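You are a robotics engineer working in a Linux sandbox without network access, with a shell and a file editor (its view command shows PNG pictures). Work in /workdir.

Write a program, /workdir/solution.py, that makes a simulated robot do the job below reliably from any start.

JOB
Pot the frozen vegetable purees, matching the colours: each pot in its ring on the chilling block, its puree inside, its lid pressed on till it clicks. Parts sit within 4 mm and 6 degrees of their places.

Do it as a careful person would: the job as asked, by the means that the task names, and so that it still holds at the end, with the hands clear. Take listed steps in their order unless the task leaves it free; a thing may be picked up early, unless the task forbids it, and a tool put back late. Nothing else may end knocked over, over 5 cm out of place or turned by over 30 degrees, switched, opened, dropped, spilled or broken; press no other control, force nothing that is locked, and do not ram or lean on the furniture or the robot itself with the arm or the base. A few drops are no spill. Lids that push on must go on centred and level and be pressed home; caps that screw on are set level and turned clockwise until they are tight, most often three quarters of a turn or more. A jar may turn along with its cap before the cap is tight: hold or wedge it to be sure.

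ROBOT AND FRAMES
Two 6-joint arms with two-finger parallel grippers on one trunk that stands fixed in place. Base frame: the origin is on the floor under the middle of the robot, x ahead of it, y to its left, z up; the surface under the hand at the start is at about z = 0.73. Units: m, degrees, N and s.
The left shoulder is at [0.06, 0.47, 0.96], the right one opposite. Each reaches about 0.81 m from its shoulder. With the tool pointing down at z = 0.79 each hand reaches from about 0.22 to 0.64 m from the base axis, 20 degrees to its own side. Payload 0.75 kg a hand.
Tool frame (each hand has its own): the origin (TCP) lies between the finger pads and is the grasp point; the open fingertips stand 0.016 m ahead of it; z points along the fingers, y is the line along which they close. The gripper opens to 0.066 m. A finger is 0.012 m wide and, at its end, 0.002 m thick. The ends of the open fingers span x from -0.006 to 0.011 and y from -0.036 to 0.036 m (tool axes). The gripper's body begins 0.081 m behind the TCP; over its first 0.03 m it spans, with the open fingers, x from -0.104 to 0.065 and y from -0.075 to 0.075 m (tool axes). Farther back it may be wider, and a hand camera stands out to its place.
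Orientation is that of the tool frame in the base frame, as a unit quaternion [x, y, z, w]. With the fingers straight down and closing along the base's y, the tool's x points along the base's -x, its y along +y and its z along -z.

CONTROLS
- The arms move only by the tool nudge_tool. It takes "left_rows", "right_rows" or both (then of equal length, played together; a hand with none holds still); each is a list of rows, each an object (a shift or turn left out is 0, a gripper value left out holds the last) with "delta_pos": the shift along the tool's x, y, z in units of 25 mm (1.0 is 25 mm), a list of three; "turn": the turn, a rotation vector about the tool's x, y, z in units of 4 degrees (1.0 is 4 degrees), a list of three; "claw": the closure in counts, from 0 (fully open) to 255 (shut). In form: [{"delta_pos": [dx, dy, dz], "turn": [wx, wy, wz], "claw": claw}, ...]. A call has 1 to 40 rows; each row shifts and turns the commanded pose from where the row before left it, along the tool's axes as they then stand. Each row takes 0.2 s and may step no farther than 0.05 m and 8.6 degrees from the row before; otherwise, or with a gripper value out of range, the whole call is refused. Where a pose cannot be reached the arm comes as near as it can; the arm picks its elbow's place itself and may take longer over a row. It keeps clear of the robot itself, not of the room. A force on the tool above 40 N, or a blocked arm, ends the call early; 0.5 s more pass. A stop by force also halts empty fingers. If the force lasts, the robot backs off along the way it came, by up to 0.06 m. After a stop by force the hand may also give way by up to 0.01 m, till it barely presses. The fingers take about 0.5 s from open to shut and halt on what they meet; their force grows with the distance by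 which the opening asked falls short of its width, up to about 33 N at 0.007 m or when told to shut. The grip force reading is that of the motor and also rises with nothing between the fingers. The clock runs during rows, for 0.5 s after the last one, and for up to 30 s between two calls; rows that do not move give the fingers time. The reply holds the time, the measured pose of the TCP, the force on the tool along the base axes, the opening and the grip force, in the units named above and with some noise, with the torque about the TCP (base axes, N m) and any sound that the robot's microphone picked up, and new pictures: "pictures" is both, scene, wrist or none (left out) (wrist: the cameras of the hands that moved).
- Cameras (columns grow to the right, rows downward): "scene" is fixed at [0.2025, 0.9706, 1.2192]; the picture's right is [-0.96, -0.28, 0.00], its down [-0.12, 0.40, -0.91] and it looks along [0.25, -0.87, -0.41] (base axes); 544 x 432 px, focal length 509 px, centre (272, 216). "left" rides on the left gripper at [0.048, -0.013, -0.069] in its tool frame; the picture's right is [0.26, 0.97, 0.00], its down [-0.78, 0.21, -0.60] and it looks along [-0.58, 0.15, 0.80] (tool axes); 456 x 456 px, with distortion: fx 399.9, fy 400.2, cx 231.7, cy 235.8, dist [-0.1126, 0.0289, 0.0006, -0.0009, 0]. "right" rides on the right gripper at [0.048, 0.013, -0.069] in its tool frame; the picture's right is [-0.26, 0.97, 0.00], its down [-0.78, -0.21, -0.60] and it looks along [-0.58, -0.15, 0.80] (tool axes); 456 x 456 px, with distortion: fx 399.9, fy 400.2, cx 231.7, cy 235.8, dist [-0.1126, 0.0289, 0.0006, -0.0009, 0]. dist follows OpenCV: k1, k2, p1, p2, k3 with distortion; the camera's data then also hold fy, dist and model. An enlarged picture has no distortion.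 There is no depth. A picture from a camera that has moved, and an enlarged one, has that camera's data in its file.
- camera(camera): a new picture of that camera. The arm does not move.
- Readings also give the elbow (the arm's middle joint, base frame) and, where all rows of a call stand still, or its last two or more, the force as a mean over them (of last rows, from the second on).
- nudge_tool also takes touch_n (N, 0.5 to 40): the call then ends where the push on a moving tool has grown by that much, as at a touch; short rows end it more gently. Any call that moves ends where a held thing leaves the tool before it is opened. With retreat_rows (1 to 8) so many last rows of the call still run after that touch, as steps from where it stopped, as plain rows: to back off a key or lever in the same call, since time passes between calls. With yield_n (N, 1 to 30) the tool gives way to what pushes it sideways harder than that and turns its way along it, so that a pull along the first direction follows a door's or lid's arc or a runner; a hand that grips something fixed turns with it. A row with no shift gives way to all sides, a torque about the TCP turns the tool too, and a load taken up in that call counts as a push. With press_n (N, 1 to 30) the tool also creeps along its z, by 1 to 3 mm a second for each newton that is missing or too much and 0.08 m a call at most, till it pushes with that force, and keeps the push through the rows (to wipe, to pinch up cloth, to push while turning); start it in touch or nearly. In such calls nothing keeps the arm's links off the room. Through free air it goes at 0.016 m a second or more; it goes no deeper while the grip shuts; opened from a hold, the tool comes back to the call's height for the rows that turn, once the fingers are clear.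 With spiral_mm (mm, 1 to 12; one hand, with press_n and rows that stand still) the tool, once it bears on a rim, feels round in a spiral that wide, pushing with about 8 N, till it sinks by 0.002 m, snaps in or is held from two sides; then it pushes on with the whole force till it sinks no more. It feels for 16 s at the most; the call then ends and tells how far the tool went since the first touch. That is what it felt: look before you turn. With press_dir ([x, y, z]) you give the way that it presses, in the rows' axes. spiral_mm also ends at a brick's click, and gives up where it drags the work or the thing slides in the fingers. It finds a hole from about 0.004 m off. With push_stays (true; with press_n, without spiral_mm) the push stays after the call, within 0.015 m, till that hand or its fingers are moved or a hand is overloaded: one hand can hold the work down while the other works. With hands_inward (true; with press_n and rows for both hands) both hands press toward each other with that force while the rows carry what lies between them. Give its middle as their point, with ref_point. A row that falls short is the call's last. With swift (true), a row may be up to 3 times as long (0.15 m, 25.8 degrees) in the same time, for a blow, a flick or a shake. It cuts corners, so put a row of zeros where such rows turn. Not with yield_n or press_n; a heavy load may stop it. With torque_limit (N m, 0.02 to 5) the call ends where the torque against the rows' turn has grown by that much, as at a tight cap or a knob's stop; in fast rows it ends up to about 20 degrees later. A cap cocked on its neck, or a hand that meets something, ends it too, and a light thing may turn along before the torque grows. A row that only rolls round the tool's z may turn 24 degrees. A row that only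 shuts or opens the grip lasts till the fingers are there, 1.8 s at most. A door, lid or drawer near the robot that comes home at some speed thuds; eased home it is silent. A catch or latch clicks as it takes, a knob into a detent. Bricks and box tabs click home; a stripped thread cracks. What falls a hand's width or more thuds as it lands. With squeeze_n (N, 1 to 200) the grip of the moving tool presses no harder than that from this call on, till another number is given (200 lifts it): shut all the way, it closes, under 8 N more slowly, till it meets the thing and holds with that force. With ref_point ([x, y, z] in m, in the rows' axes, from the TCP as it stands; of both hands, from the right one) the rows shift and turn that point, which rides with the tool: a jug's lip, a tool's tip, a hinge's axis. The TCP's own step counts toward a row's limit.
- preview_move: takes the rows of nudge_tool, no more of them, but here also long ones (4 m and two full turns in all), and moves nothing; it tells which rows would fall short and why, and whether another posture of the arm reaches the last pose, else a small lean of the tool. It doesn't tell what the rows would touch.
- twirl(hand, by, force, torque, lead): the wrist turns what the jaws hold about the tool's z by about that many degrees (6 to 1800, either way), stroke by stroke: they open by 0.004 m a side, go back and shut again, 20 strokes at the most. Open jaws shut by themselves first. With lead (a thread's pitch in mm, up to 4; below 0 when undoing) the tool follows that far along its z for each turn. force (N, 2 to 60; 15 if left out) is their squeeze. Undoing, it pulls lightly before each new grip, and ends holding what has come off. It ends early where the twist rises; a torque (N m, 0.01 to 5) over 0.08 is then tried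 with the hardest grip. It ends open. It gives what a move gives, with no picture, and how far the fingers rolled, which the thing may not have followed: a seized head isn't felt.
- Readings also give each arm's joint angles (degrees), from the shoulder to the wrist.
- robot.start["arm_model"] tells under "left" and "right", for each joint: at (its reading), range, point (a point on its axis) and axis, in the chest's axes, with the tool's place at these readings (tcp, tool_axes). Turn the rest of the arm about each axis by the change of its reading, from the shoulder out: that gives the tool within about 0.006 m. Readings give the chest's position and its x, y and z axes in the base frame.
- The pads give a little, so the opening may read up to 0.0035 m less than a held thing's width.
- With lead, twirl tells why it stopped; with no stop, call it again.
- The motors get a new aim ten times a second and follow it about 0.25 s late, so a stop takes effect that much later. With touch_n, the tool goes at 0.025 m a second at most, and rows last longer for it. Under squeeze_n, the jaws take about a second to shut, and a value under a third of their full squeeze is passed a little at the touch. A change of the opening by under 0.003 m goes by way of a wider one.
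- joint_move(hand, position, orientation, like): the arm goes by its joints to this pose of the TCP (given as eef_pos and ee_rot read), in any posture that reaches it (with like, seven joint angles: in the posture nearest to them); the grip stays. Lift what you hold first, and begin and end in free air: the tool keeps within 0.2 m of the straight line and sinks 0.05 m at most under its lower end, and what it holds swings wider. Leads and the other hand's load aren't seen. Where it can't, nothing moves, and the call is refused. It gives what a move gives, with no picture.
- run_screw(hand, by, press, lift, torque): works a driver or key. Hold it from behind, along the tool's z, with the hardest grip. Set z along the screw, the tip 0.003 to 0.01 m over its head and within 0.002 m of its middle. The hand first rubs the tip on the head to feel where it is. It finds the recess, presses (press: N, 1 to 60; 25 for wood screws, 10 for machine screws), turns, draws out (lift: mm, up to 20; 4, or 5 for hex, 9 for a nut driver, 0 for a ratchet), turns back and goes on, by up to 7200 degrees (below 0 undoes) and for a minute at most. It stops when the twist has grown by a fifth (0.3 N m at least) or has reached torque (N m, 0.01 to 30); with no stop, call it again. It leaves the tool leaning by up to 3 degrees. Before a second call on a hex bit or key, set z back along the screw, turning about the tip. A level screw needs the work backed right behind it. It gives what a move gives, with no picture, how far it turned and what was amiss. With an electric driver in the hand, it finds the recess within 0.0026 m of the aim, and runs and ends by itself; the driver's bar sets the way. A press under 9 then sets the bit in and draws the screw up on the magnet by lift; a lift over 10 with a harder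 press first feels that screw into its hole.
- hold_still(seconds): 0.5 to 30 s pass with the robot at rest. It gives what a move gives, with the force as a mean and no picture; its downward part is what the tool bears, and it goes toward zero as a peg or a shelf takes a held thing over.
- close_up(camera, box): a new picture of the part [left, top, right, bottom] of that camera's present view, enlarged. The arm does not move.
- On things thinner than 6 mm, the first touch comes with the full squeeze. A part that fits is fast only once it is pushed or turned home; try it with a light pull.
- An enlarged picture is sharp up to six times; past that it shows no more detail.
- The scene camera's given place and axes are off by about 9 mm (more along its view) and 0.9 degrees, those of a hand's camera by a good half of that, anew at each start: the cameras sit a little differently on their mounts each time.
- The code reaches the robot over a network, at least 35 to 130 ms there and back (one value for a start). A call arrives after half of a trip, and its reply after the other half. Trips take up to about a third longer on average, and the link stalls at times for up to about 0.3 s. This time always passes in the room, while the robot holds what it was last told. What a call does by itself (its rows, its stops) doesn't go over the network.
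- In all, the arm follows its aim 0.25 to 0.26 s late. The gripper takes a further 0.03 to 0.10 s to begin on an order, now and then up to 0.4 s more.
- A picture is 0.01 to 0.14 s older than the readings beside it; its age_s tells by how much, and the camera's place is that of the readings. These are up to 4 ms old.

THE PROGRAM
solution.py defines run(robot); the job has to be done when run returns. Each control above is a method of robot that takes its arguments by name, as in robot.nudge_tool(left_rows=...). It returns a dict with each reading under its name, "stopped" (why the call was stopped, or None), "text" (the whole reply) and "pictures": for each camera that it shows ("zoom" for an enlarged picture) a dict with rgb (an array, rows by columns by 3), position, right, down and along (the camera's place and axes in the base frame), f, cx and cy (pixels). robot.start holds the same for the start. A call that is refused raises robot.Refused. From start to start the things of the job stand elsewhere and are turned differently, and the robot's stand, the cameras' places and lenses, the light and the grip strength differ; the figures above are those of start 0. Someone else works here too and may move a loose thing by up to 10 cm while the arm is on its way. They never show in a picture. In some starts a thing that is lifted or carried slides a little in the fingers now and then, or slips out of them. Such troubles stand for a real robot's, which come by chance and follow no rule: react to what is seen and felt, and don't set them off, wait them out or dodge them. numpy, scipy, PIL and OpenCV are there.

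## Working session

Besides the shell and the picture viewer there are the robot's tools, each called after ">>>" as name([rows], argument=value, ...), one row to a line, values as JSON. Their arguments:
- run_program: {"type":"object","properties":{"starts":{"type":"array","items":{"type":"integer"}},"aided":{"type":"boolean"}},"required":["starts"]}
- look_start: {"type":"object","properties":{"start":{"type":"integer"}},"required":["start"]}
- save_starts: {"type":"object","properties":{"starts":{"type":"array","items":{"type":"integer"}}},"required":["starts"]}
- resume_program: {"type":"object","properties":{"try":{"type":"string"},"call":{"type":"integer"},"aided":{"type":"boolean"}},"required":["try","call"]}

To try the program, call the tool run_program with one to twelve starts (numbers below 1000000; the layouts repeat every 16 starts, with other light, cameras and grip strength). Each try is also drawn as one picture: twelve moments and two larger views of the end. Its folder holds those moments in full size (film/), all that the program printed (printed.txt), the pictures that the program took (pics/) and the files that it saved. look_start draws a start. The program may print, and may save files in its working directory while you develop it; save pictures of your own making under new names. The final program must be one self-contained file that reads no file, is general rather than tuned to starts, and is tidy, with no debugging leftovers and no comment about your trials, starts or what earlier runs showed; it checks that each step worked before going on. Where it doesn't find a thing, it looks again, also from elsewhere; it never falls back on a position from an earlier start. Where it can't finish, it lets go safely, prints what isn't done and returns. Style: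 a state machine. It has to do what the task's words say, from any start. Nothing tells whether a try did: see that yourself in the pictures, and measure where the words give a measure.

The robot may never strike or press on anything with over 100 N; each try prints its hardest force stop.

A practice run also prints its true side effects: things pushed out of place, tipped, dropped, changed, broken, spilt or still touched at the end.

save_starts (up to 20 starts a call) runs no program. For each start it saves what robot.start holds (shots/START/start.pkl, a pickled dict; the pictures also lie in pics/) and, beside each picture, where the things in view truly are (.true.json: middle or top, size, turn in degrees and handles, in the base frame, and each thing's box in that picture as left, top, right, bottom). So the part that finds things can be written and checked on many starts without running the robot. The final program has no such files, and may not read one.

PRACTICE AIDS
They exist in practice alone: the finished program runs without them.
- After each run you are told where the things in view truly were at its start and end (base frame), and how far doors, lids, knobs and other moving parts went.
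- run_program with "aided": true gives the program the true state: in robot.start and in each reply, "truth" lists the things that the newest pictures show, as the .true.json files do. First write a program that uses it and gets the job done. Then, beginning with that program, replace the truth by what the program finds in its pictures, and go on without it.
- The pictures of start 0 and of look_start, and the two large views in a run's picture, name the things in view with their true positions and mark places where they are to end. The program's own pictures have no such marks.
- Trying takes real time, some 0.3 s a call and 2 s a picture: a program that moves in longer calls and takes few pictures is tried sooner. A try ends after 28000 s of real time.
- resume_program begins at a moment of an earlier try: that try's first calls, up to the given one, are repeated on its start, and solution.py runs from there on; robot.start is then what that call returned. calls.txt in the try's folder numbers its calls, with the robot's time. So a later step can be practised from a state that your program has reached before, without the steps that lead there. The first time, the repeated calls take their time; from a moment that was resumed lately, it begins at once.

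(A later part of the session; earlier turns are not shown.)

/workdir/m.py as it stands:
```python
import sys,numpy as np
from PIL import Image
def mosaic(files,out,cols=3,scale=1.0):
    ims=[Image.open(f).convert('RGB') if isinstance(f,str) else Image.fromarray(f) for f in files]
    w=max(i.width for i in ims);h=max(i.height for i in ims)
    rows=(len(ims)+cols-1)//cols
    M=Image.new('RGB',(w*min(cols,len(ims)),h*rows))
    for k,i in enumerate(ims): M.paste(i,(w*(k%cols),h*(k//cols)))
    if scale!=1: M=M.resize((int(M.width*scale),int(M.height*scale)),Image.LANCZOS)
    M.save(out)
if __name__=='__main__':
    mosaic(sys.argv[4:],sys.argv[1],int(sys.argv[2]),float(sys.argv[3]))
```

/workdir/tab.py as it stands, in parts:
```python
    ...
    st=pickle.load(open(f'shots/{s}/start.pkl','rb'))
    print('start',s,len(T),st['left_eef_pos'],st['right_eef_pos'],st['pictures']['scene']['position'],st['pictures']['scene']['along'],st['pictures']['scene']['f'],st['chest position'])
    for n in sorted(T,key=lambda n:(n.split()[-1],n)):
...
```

>>> run_program(starts=[0])

```text
start 0: the program ran to its end; ended at 119 s after 96 calls; force stops 0; side effects: none; picture: runs/004_start0/film.png
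truly, at the start (base frame, m): chilling block middle [0.53, 0.0, 0.74], turned -90.0 degrees; orange freezer pot middle [0.632, 0.284, 0.761], turned 42.0 degrees; frozen carrot puree middle [0.4, 0.077, 0.745], turned 176.0 degrees; green freezer pot middle [0.754, 0.276, 0.752], turned 87.0 degrees; frozen pea puree middle [0.595, -0.341, 0.754], turned 99.0 degrees; red freezer pot middle [0.599, 0.197, 0.761], turned -46.0 degrees; frozen tomato puree middle [0.418, 0.227, 0.754], turned 103.0 degrees; yellow freezer pot middle [0.565, 0.383, 0.761], turned -5.0 degrees; frozen pumpkin puree middle [0.493, 0.484, 0.745], turned -127.0 degrees; white freezer pot middle [0.682, 0.457, 0.757], turned -99.0 degrees; frozen potato puree middle [0.503, -0.422, 0.754], turned 104.0 degrees; purple freezer pot middle [0.374, 0.324, 0.757], turned 33.0 degrees; frozen beetroot puree middle [0.323, 0.006, 0.745], turned -178.0 degrees; orange pot lid middle [0.669, -0.468, 0.742], turned 18.0 degrees; green pot lid middle [0.398, -0.15, 0.743], turned 175.0 degrees; red pot lid middle [0.537, -0.179, 0.747], turned -24.0 degrees
truly, at the end (base frame, m): chilling block middle [0.53, 0.0, 0.74], turned -90.0 degrees; orange freezer pot middle [0.632, 0.284, 0.761], turned 42.0 degrees; frozen carrot puree middle [0.4, 0.077, 0.745], turned 176.0 degrees; green freezer pot middle [0.754, 0.276, 0.752], turned 87.0 degrees; red freezer pot middle [0.599, 0.197, 0.761], turned -46.0 degrees; frozen tomato puree middle [0.418, 0.227, 0.754], turned 103.0 degrees; yellow freezer pot middle [0.565, 0.383, 0.761], turned -5.0 degrees; frozen pumpkin puree middle [0.493, 0.484, 0.745], turned -127.0 degrees; white freezer pot middle [0.682, 0.457, 0.757], turned -99.0 degrees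; frozen potato puree middle [0.503, -0.422, 0.754], turned 104.0 degrees; purple freezer pot middle [0.374, 0.324, 0.757], turned 33.0 degrees; frozen beetroot puree middle [0.323, 0.006, 0.745], turned -178.0 degrees; orange pot lid middle [0.669, -0.468, 0.742], turned 18.0 degrees; green pot lid middle [0.398, -0.15, 0.743], turned 175.0 degrees; red pot lid middle [0.537, -0.179, 0.747], turned -24.0 degrees; yellow pot lid middle [0.682, -0.304, 0.744], turned -55.0 degrees
 deg [ 0.0659 -0.0746  0.6549] [49.3, 40.8, 0.0, 73.7, -24.8, 34.3, -139.7] [5.8, 6.9, -1.8]
step [2. 0. 0.] [ 0.5 -0.5  0.1] [0. 0. 0.] [2.9, 4.1, -3.3]
step [2. 0. 0.] [ 1.9 -2.  -0.2] [ 0.0476  0.2709 -0.3272] [-2.1, -1.7, -2.2]
step [2. 0. 0.] [2.1 1.  3.2] [ 0.2122 -0.2873 -0.0957] [-2.2, -2.3, -1.5]
step [2. 0. 0.] [ 2.  -0.7  1.8] [ 0.1144 -0.011   0.0584] [-2.3, -2.0, -1.2]
step [2. 0. 0.] [1.7 0.4 2.2] [ 0.1885 -0.1807 -0.0878] [-5.0, -3.6, -0.6]
step [-2.  0.  0.] [0.7 0.6 1.5] [ 0.1032 -0.1259  0.1566] [0.9, 1.6, 1.2]
step [-2.  0.  0.] [ 0.2 -0.3 -0.2] [-0.1298 -0.2514 -0.1931] [4.6, 5.2, 0.2]
step [-2.  0.  0.] [-1.8 -2.9 -4.5] [-0.3228  0.4477 -0.0852] [4.7, 4.8, -1.5]
step [-2.  0.  0.] [-1.5  0.1 -1.8] [-0.1063 -0.0236 -0.0348] [5.0, 6.4, -1.3]
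step [-2.  0.  0.] [-2.  -0.1 -2. ] [-0.1647  0.0749  0.0793] [6.4, 6.4, -2.1]
step [0. 2. 0.] [-0.5  0.5  0.3] [0. 0. 0.] [1.4, -0.9, -2.4]
step [0. 2. 0.] [-2.   1.1  0. ] [-0.0237  0.1063  0.0077] [-1.4, -1.5, -1.2]
step [0. 2. 0.] [0.4 2.6 3.6] [ 0.1615 -0.2237  0.043 ] [-2.6, -3.9, -0.7]
step [0. 2. 0.] [-0.1  2.1  2.6] [ 0.13   -0.0825  0.0271] [-3.0, -5.1, -0.4]
step [0. 2. 0.] [1.8 2.8 5.4] [ 0.3615 -0.2905 -0.1426] [-4.3, -5.6, 0.4]
step [ 0. -2.  0.] [-0.5  0.5  0.1] [0. 0. 0.] [-2.5, -2.8, 0.4]
step [ 0. -2.  0.] [ 0.   0.3 -0.1] [ 0.1178 -0.1968  0.1251] [3.0, 3.1, 0.4]
step [ 0. -2.  0.] [-1.7 -1.2 -3.6] [-0.1887  0.1802  0.087 ] [4.5, 3.7, -0.5]
step [ 0. -2.  0.] [-1.5 -1.8 -3.8] [-0.3267  0.298   0.0362] [5.0, 6.3, -1.5]
step [ 0. -2.  0.] [-1.2 -1.9 -3.8] [-0.2238  0.1728  0.1933] [6.3, 6.8, -1.6]
step [0. 0. 2.] [ 0.9 -0.5  1.5] [ 0.0588 -0.0984 -0.114 ] [5.4, 6.7, -2.5]
step [0. 0. 2.] [ 0.  -0.3  1.7] [ 0.1411  0.0317 -0.0714] [4.6, 5.1, -1.8]
step [0. 0. 2.] [-0.8 -0.9 -0.5] [-0.1509  0.3378 -0.1412] [2.0, 4.8, -2.4]
step [0. 0. 2.] [-0.6 -0.5  0.9] [-0.2443  0.0934 -0.0849] [1.1, 3.6, -2.1]
step [0. 0. 2.] [ 0.1 -0.2  2.4] [ 0.0237 -0.1064 -0.0076] [1.5, 2.2, -3.1]
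step [ 0.  0. -2.] [ 0.3 -0.3  0.3] [0. 0. 0.] [0.7, 1.4, -1.5]
step [ 0.  0. -2.] [0.3 0.8 0.4] [ 0.2096 -0.101   0.1915] [3.1, 4.2, -1.7]
step [ 0.  0. -2.] [0.4 0.3 0.5] [ 0.1618 -0.2234  0.0429] [0.9, 2.7, -1.0]
step [ 0.  0. -2.] [0.9 0.8 1. ] [ 0.2332 -0.2076  0.184 ] [3.3, 4.5, -0.5]
step [ 0.  0. -2.] [0.5 0.3 0.4] [ 0.189  -0.1801 -0.0873] [3.6, 4.2, -1.0]
hold [ 0.  -0.4 -0.3]
96 park 118.8 None err mm [1.5 1.1 0.3] deg [ 1.0921 -0.2743  0.0223] [26.2, -7.0, 0.0, 132.0, -25.6, 29.5, -133.5] [4.2, 2.2, -1.3]
```

```bash
cd /workdir; d=$(ls -d runs/*_start0 | tail -1); echo $d; cut -c1-190 $d/printed.txt | grep -v '^right_\|^left_\|^chest' | head -70
```

```text
runs/004_start0
[[-0.9573 -0.2721 -0.0973]
 [-0.289   0.9014  0.3224]
 [-0.      0.3368 -0.9416]]
1  2.8 None err mm [ 1.3 -4.7  4.9] deg [-1.1763 -0.1115 -0.3313] [36.9, 30.2, 0.0, 84.4, -10.9, 80.7, 56.5] [1.2, -1.0, 2.0]
3  6.6 None err mm [-0.2  0.4 -1.4] deg [ 0.2134 -0.2587  0.5743] [36.9, 30.7, 0.0, 85.3, -11.8, 80.4, -32.1] [0.3, 0.1, 1.2]
5  8.3 None err mm [-1.4  1.3 -2.2] deg [0.2062 0.2417 0.0762] [36.9, 30.7, 0.0, 85.5, -11.7, 80.5, -32.7] [-1.0, 0.4, -0.1]
[  44.1261   16.9489    0.      100.0967  -20.3387   37.0437 -141.748 ]
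time: 10.6
8  12.1 None err mm [-1.   0.3 -0.5] deg [ 0.1176  0.2444 -0.0345] [44.1, 16.9, 0.0, 100.2, -20.2, 37.0, -141.9] [5.3, -4.3, -0.6]
9 view 14.1 None err mm [-3.   1.   8.8] deg [-0.4024 -0.4467  0.1207] [49.7, 34.9, 0.0, 71.1, -21.8, 42.0, -143.0] [-6.1, 7.6, 0.3]
10 view 15.7 None err mm [ 1.5 -6.3  5.7] deg [-0.2567 -0.9226 -1.0258] [49.8, 41.0, 0.0, 72.9, -25.8, 34.2, -139.0] [-0.3, -0.3, 3.1]
11 view 17.1 None err mm [ 0.2  0.1 -0.6] deg [-0.0216  0.0997  0.0922] [49.5, 45.9, 0.0, 75.1, -30.4, 29.0, -132.5] [0.1, 0.0, 2.2]
12 view 18.9 None err mm [-2.1  1.4 -6.2] deg [0.5399 0.7741 0.3651] [45.9, 56.3, 0.0, 46.0, -16.4, 43.2, -153.0] [-8.7, 9.9, -0.1]
13 view 20.4 None err mm [-0.7 -1.8  1. ] deg [ 0.0243 -0.1456 -0.5846] [45.9, 61.0, 0.0, 47.4, -18.7, 36.3, -150.8] [-4.5, 3.7, 2.3]
14 view 22.4 None err mm [ -1.1   0.1 -12. ] deg [0.214  0.3077 0.469 ] [44.3, 40.0, 0.0, 72.6, -7.9, 48.8, -158.3] [5.9, -5.9, -2.4]
15 view 23.8 None err mm [ 2.8 -1.9 15.8] deg [-1.1359 -0.725  -0.108 ] [44.0, 42.7, 0.0, 74.6, -8.0, 42.4, -158.3] [0.6, -0.7, 1.9]
16 view 25.9 None err mm [ -0.5   7.7 -12.8] deg [ 1.5228  0.7134 -0.1254] [49.7, 42.7, 0.0, 74.9, -32.1, 49.3, -109.5] [-0.6, 1.3, -1.4]
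17 view 28.1 None err mm [2.6 0.3 7.7] deg [-0.4172 -0.4744  0.6436] [52.9, 50.8, 0.0, 57.7, -18.1, 37.6, -150.3] [-7.2, 8.4, 0.4]
18 view 30.1 None err mm [ -5.   -2.1 -14.1] deg [ 0.8856  0.6584 -0.421 ] [49.6, 49.3, 0.0, 53.3, -1.5, 73.7, -164.1] [-0.5, -0.5, -2.0]
19 view 32.1 None err mm [ 2.4 -1.5  4.6] deg [-0.3746  0.0301 -0.3811] [49.2, 40.8, 0.0, 73.2, -24.4, 34.6, -139.7] [6.1, -7.0, -1.6]
step [2. 0. 0.] [-0.3  0.4 -0.1] [0.1274 0.2314 0.1484] [0.6, -0.1, -2.1]
step [2. 0. 0.] [1.4 1.3 0.4] [-0.0344  0.008   0.1064] [-2.1, 2.5, -1.6]
step [2. 0. 0.] [ 2.  -0.9  3.4] [-0.3025 -0.1921  0.0301] [-3.7, 3.5, -1.1]
step [2. 0. 0.] [ 2.1 -1.2  3.5] [-0.3176 -0.2637  0.0619] [-5.1, 5.6, -0.2]
step [2. 0. 0.] [2.4 0.  2.9] [-0.1381 -0.1178 -0.0498] [-5.1, 6.7, -0.7]
step [-2.  0.  0.] [ 0.1 -0.1  0.1] [0. 0. 0.] [-3.4, 4.6, -0.3]
step [-2.  0.  0.] [0.8 0.2 0.5] [ 0.0031 -0.1499 -0.121 ] [3.2, -3.0, 0.8]
step [-2.  0.  0.] [-1.1  1.3 -2.9] [0.2802 0.0881 0.3329] [4.5, -5.7, -0.4]
step [-2.  0.  0.] [-1.6  2.4 -4.5] [0.2674 0.2011 0.0769] [5.9, -6.9, -1.2]
step [-2.  0.  0.] [-2.3 -0.2 -2.5] [ 0.1645  0.0751 -0.0796] [5.7, -6.9, -1.5]
step [0. 2. 0.] [-1.2  0.8 -1.5] [0.0313 0.1411 0.0155] [6.6, -7.8, -2.1]
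step [0. 2. 0.] [-1.5  1.3 -0.4] [ 0.0847  0.056  -0.2442] [6.6, -7.5, -2.4]
step [0. 2. 0.] [-0.7  0.8  0.7] [ 0.0109 -0.1143 -0.0985] [6.3, -7.4, -1.2]
step [0. 2. 0.] [-1.   0.5 -0.4] [-0.1063  0.0237 -0.0346] [6.2, -7.2, -2.0]
step [0. 2. 0.] [-0.8  1.4 -0.3] [-0.0717  0.0157 -0.1409] [6.0, -6.6, -2.1]
step [ 0. -2.  0.] [0.  0.2 0.1] [0. 0. 0.] [3.5, -2.5, -1.9]
step [ 0. -2.  0.] [-0.2  0.8  0.1] [0.2604 0.165  0.0529] [-2.0, 2.0, -1.2]
step [ 0. -2.  0.] [ 1.  -0.8  2. ] [-0.0927 -0.0906  0.2208] [-2.1, 2.5, -1.3]
step [ 0. -2.  0.] [ 1.8 -1.2  4. ] [-0.2463 -0.2797  0.202 ] [-2.6, 3.8, -0.9]
step [ 0. -2.  0.] [ 1.1 -1.3  2.8] [-0.1611 -0.2242 -0.0422] [-4.0, 5.3, 0.0]
step [0. 0. 2.] [ 0.2 -0.1  0.7] [-0.0269  0.0432  0.1296] [-4.5, 5.8, 0.0]
step [0. 0. 2.] [ 0.1 -0.4  1.5] [-0.0819  0.1307  0.3108] [-3.2, 4.7, 0.1]
step [0. 0. 2.] [-0.2 -0.1  0.4] [0.1255 0.233  0.148 ] [-3.2, 4.3, -1.1]
step [0. 0. 2.] [-0.5  0.3 -0.3] [ 0.172   0.1103 -0.0569] [-3.0, 4.1, -2.3]
step [0. 0. 2.] [-0.5  0.5 -0.3] [ 0.1869  0.1822 -0.0877] [-1.3, 1.9, -2.4]
step [ 0.  0. -2.] [ 0.1 -0.4  0.6] [-0.1296 -0.0835 -0.0266] [-2.4, 2.7, -1.0]
step [ 0.  0. -2.] [ 0.7 -1.2  1. ] [-0.2325 -0.2093 -0.1826] [-0.8, 1.2, 0.0]
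step [ 0.  0. -2.] [ 0.5 -0.4  0.5] [-0.051  -0.397  -0.1283] [-0.2, 0.7, 1.0]
step [ 0.  0. -2.] [ 0.7 -0.9  0.5] [-0.2906 -0.3074 -0.069 ] [0.2, 0.9, 0.0]
step [ 0.  0. -2.] [ 0.  -0.1  0. ] [0. 0. 0.] [-2.0, 2.6, 0.2]
hold [-0.1 -0.3 -0.2]
51 park 63.1 None err mm [ 1.  -5.3 -4.3] deg [-0.8948  0.1993 -0.3247] [26.9, -6.0, 0.0, 131.9, -25.9, 29.2, -132.7] [3.4, -2.6, -1.1]
[  44.1261   16.9489    0.      100.0967  -20.3387   37.0437 -141.748 ]
time: 66.3
53  67.7 None err mm [-0.4  0.2 -0.6] deg [-0.1208 -0.2655  0.3791] [44.2, 17.0, 0.0, 100.3, -20.8, 36.7, -141.8] [4.3, 4.7, -0.7]
54 view 69.8 None err mm [ 1.5 -5.3  7.5] deg [ 0.1353 -0.0984 -0.6744] [49.1, 35.3, 0.0, 70.5, -21.3, 42.6, -143.5] [-5.5, -6.0, -0.8]
55 view 71.4 None err mm [5.3 1.6 5.9] deg [ 0.5661 -0.6697  0.276 ] [49.2, 40.9, 0.0, 73.2, -25.5, 34.0, -138.8] [2.0, 0.8, 1.7]
56 view 72.8 None err mm [-0.5  1.1  0.6] deg [-0.1364 -0.1949 -0.1532] [49.7, 45.9, 0.0, 75.1, -30.8, 29.1, -132.2] [1.8, 0.3, 2.3]
57 view 74.6 None err mm [-4.5  0.7 -5.9] deg [-0.2878  0.7979 -0.02  ] [46.1, 56.1, 0.0, 46.3, -16.1, 42.9, -153.2] [-8.8, -9.1, 0.4]
58 view 76.0 None err mm [-0.8  4.3  4.7] deg [ 0.4114 -0.7117  0.8321] [46.1, 60.7, 0.0, 47.7, -18.9, 35.5, -150.5] [0.8, 0.5, 2.2]
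59 view 78.1 None err mm [ -0.5  -1.9 -14.3] deg [-0.6314  1.1566 -0.6068] [44.0, 40.5, 0.0, 71.9, -7.3, 49.9, -158.8] [5.8, 6.4, -2.7]
60 view 79.5 None err mm [ 3.5  0.7 16.8] deg [ 0.8593 -1.2766  0.3869] [44.0, 42.5, 0.0, 75.0, -8.7, 42.0, -158.2] [0.2, 0.8, 2.3]
61 view 81.5 None err mm [-1.1 -4.6 -8.7] deg [-0.6783  0.8037 -0.3615] [49.8, 42.5, 0.0, 74.4, -31.3, 49.5, -109.5] [-4.2, -5.1, 0.3]
62 view 83.8 None err mm [-0.8  0.5  0.2] deg [-0.2039 -0.0609 -0.3084] [53.2, 51.5, 0.0, 57.7, -18.2, 37.8, -150.3] [-5.4, -6.8, 1.9]
63 view 85.8 None err mm [ -1.9   3.5 -12.7] deg [-0.5476  0.7608  0.2163] [49.3, 49.9, 0.0, 51.9, -1.3, 74.2, -164.2] [3.0, 3.9, -2.5]
64 view 87.8 None err mm [1.4 0.5 2.9] deg [ 0.0659 -0.0746  0.6549] [49.3, 40.8, 0.0, 73.7, -24.8, 34.3, -139.7] [5.8, 6.9, -1.8]
step [2. 0. 0.] [ 0.5 -0.5  0.1] [0. 0. 0.] [2.9, 4.1, -3.3]
step [2. 0. 0.] [ 1.9 -2.  -0.2] [ 0.0476  0.2709 -0.3272] [-2.1, -1.7, -2.2]
step [2. 0. 0.] [2.1 1.  3.2] [ 0.2122 -0.2873 -0.0957] [-2.2, -2.3, -1.5]
step [2. 0. 0.] [ 2.  -0.7  1.8] [ 0.1144 -0.011   0.0584] [-2.3, -2.0, -1.2]
```

```bash
cd /workdir/runs/004_start0/pics; ls *.png | tr '\n' ' '; python3 /workdir/m.py /workdir/v/a.png 3 1 002_zoom.png 004_zoom.png 006_zoom.png; python3 /workdir/m.py /workdir/v/b.png 4 0.85 009_left.png 010_left.png 011_left.png 013_left.png 015_left.png 018_left.png 055_right.png 058_right.png
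```

```text
000_left.png 000_right.png 000_scene.png 002_zoom.png 005_zoom.png 007_zoom.png 011_left.png 012_left.png 013_left.png 015_left.png 016_left.png 017_left.png 019_left.png 020_left.png 021_left.png 023_left.png 024_left.png 061_left.png 065_right.png 067_right.png 068_right.png 069_right.png 070_right.png 072_right.png 073_right.png 074_right.png 076_right.png 077_right.png 078_right.png 115_right.png Traceback (most recent call last):
  File "/workdir/m.py", line 12, in <module>
    mosaic(sys.argv[4:],sys.argv[1],int(sys.argv[2]),float(sys.argv[3]))
    ~~~~~~^^^^^^^^^^^^^^^^^^^^^^^^^^^^^^^^^^^^^^^^^^^^^^^^^^^^^^^^^^^^^^
  File "/workdir/m.py", line 4, in mosaic
    ims=[Image.open(f).convert('RGB') if isinstance(f,str) else Image.fromarray(f) for f in files]
         ~~~~~~~~~~^^^
    fp = builtins.open(filename, "rb")
FileNotFoundError: [Errno 2] No such file or directory: '004_zoom.png'
Traceback (most recent call last):
  File "/workdir/m.py", line 12, in <module>
    mosaic(sys.argv[4:],sys.argv[1],int(sys.argv[2]),float(sys.argv[3]))
    ~~~~~~^^^^^^^^^^^^^^^^^^^^^^^^^^^^^^^^^^^^^^^^^^^^^^^^^^^^^^^^^^^^^^
  File "/workdir/m.py", line 4, in mosaic
    ims=[Image.open(f).convert('RGB') if isinstance(f,str) else Image.fromarray(f) for f in files]
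         ~~~~~~~~~~^^^
FileNotFoundError: [Errno 2] No such file or directory: '009_left.png'
```

View /workdir/v/a.png

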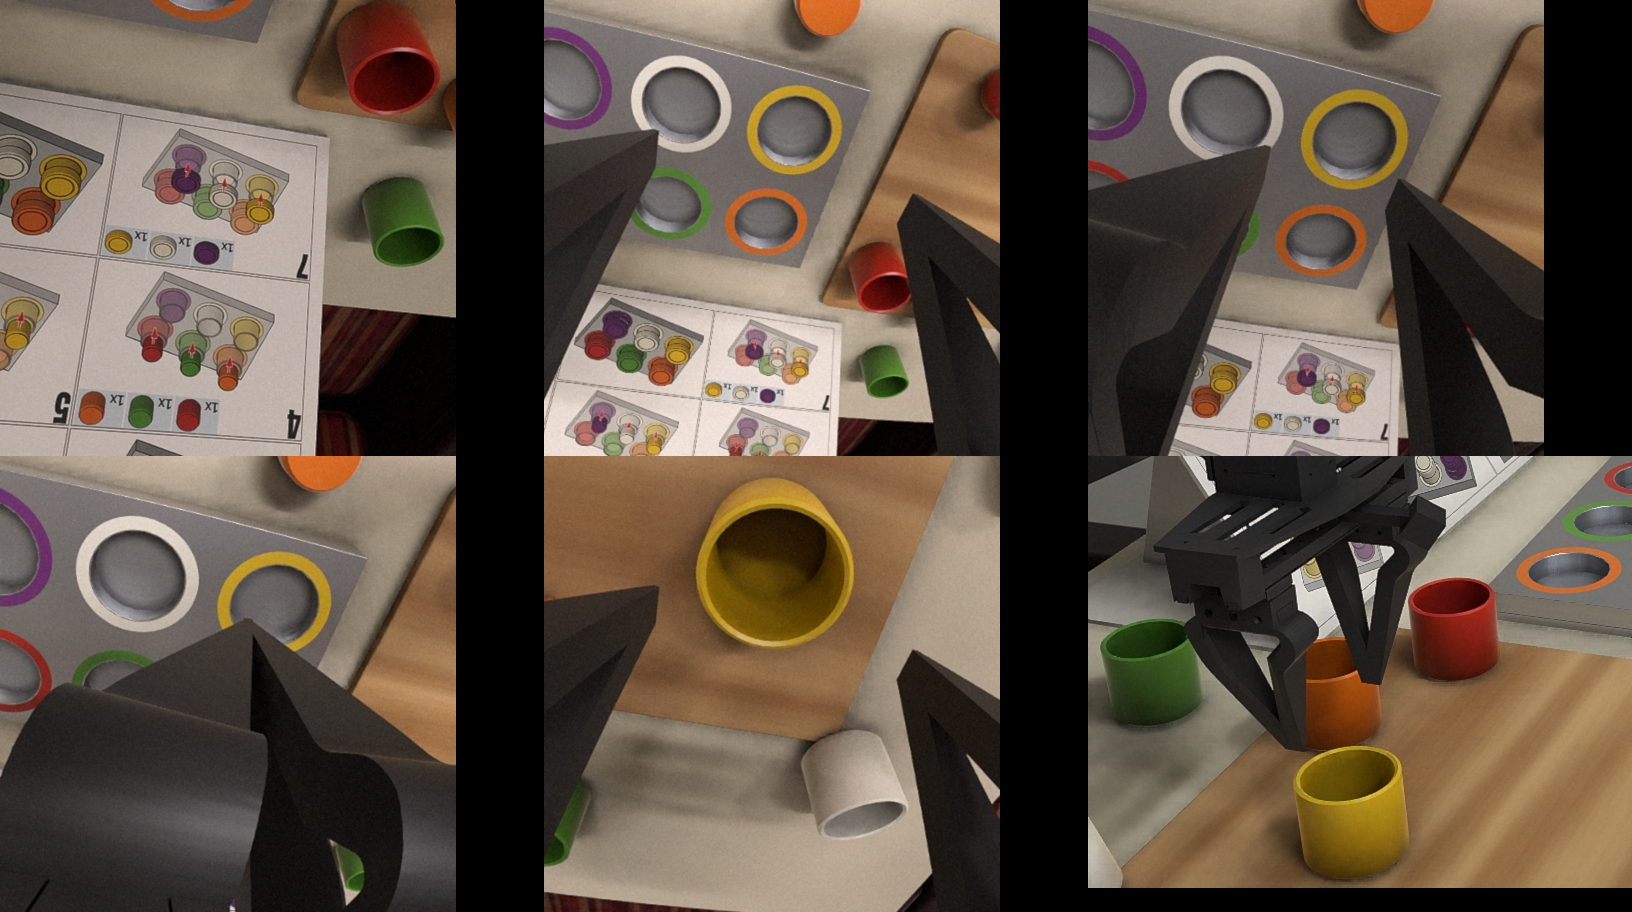

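View /workdir/v/b.png

```text
The path /workdir/v/b.png does not exist. Please provide a valid path.
```

```bash
cd /workdir/runs/004_start0/pics; python3 /workdir/m.py /workdir/v/a.png 3 1 002_zoom.png 005_zoom.png 007_zoom.png; python3 /workdir/m.py /workdir/v/b.png 4 0.85 011_left.png 012_left.png 013_left.png 016_left.png 019_left.png 023_left.png 067_right.png 070_right.png
```

```text
(no output)
```

View /workdir/v/a.png

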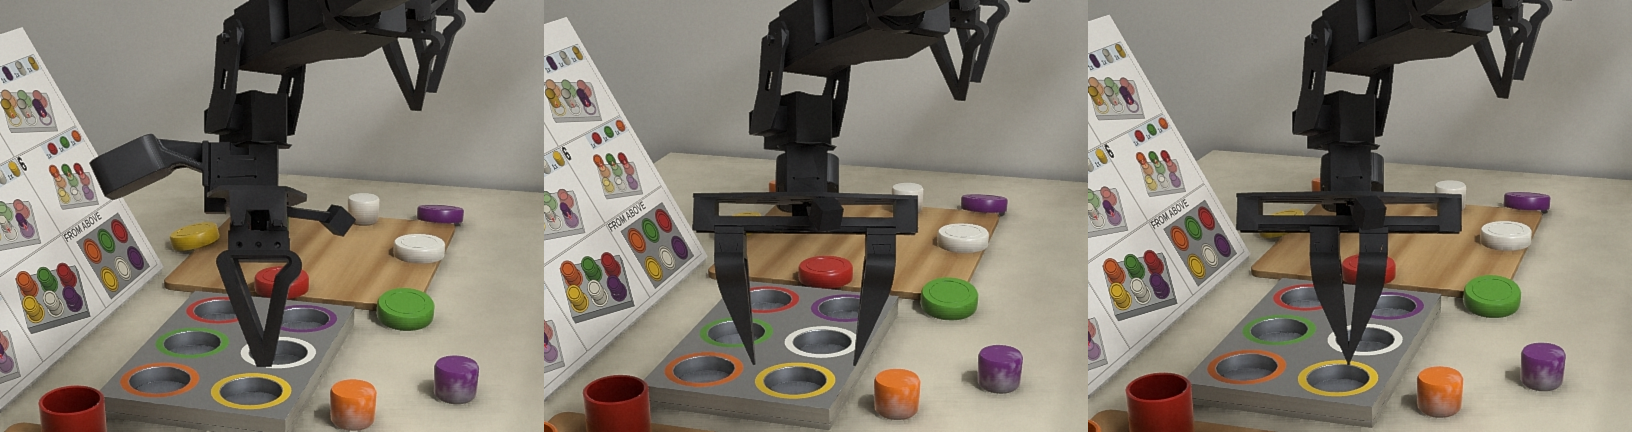

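View /workdir/v/b.png

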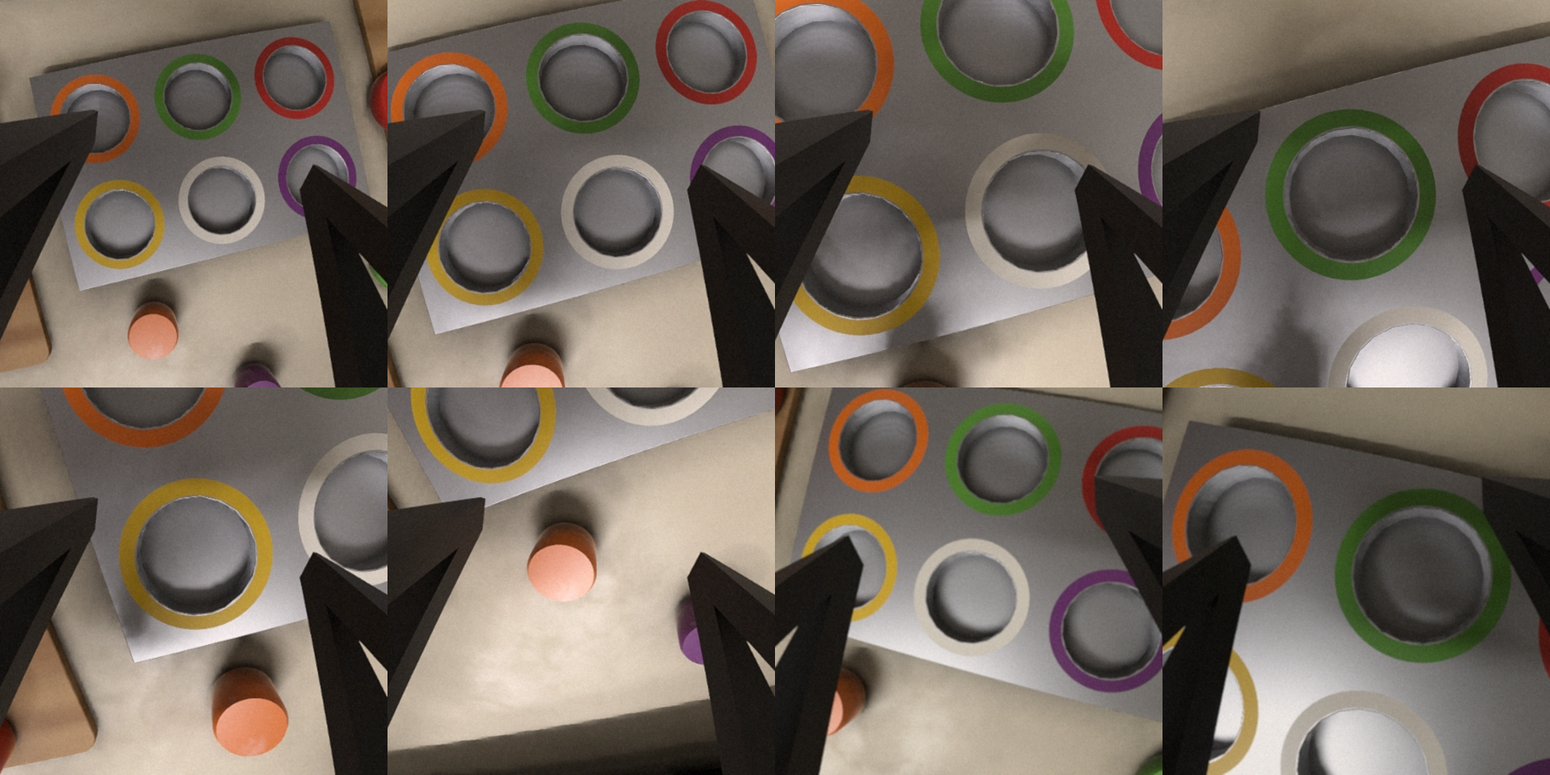

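```bash
cd /workdir; cat > dev/hand.py <<'E'
import pickle,numpy as np,cv2
from kin import *
log=pickle.load(open('/workdir/runs/004_start0/log.pkl','rb'))
outs=[]
for (tag,r),ax in zip([l for l in log if l[0][0]=='zoom'],(0,1,1)):
    _,h,p,R=tag;c=r['pictures']['zoom']
    # resample picture on the tool plane
    s=0.0004
    a=np.arange(-0.13,0.11,s) if ax==0 else np.arange(-0.09,0.09,s);z=np.arange(-0.24,0.04,s)
    A,Z=np.meshgrid(a,z)
    P=p+A[...,None]*R[:,ax]+Z[...,None]*R[:,2]-c['position']
    d=P@c['along'];u=c['cx']+c['f']*(P@c['right'])/d;v=c['cy']+c['f']*(P@c['down'])/d
    im=cv2.remap(c['rgb'],u.astype('f4'),v.astype('f4'),cv2.INTER_CUBIC)
    im=(255*(im/255.)**0.6).astype('u1')
    for k in range(-24,12,2):
        x=int((k/100-a[0])/s);y=int((k/100-z[0])/s)
        cv2.line(im,(x,0),(x,2000),(0,255,255) if k==0 else (0,120,255),1);cv2.line(im,(0,y),(2000,y),(0,255,255) if k==0 else (0,120,255),1)
        cv2.putText(im,str(k),(x+2,12),0,0.4,(255,0,0));cv2.putText(im,str(k),(2,y-2),0,0.4,(255,0,0))
    outs.append(im)
cv2.imwrite('/workdir/v/a.png',np.hstack(outs)[...,::-1])
E
cd dev; python3 hand.py
```

```text
(no output)
```

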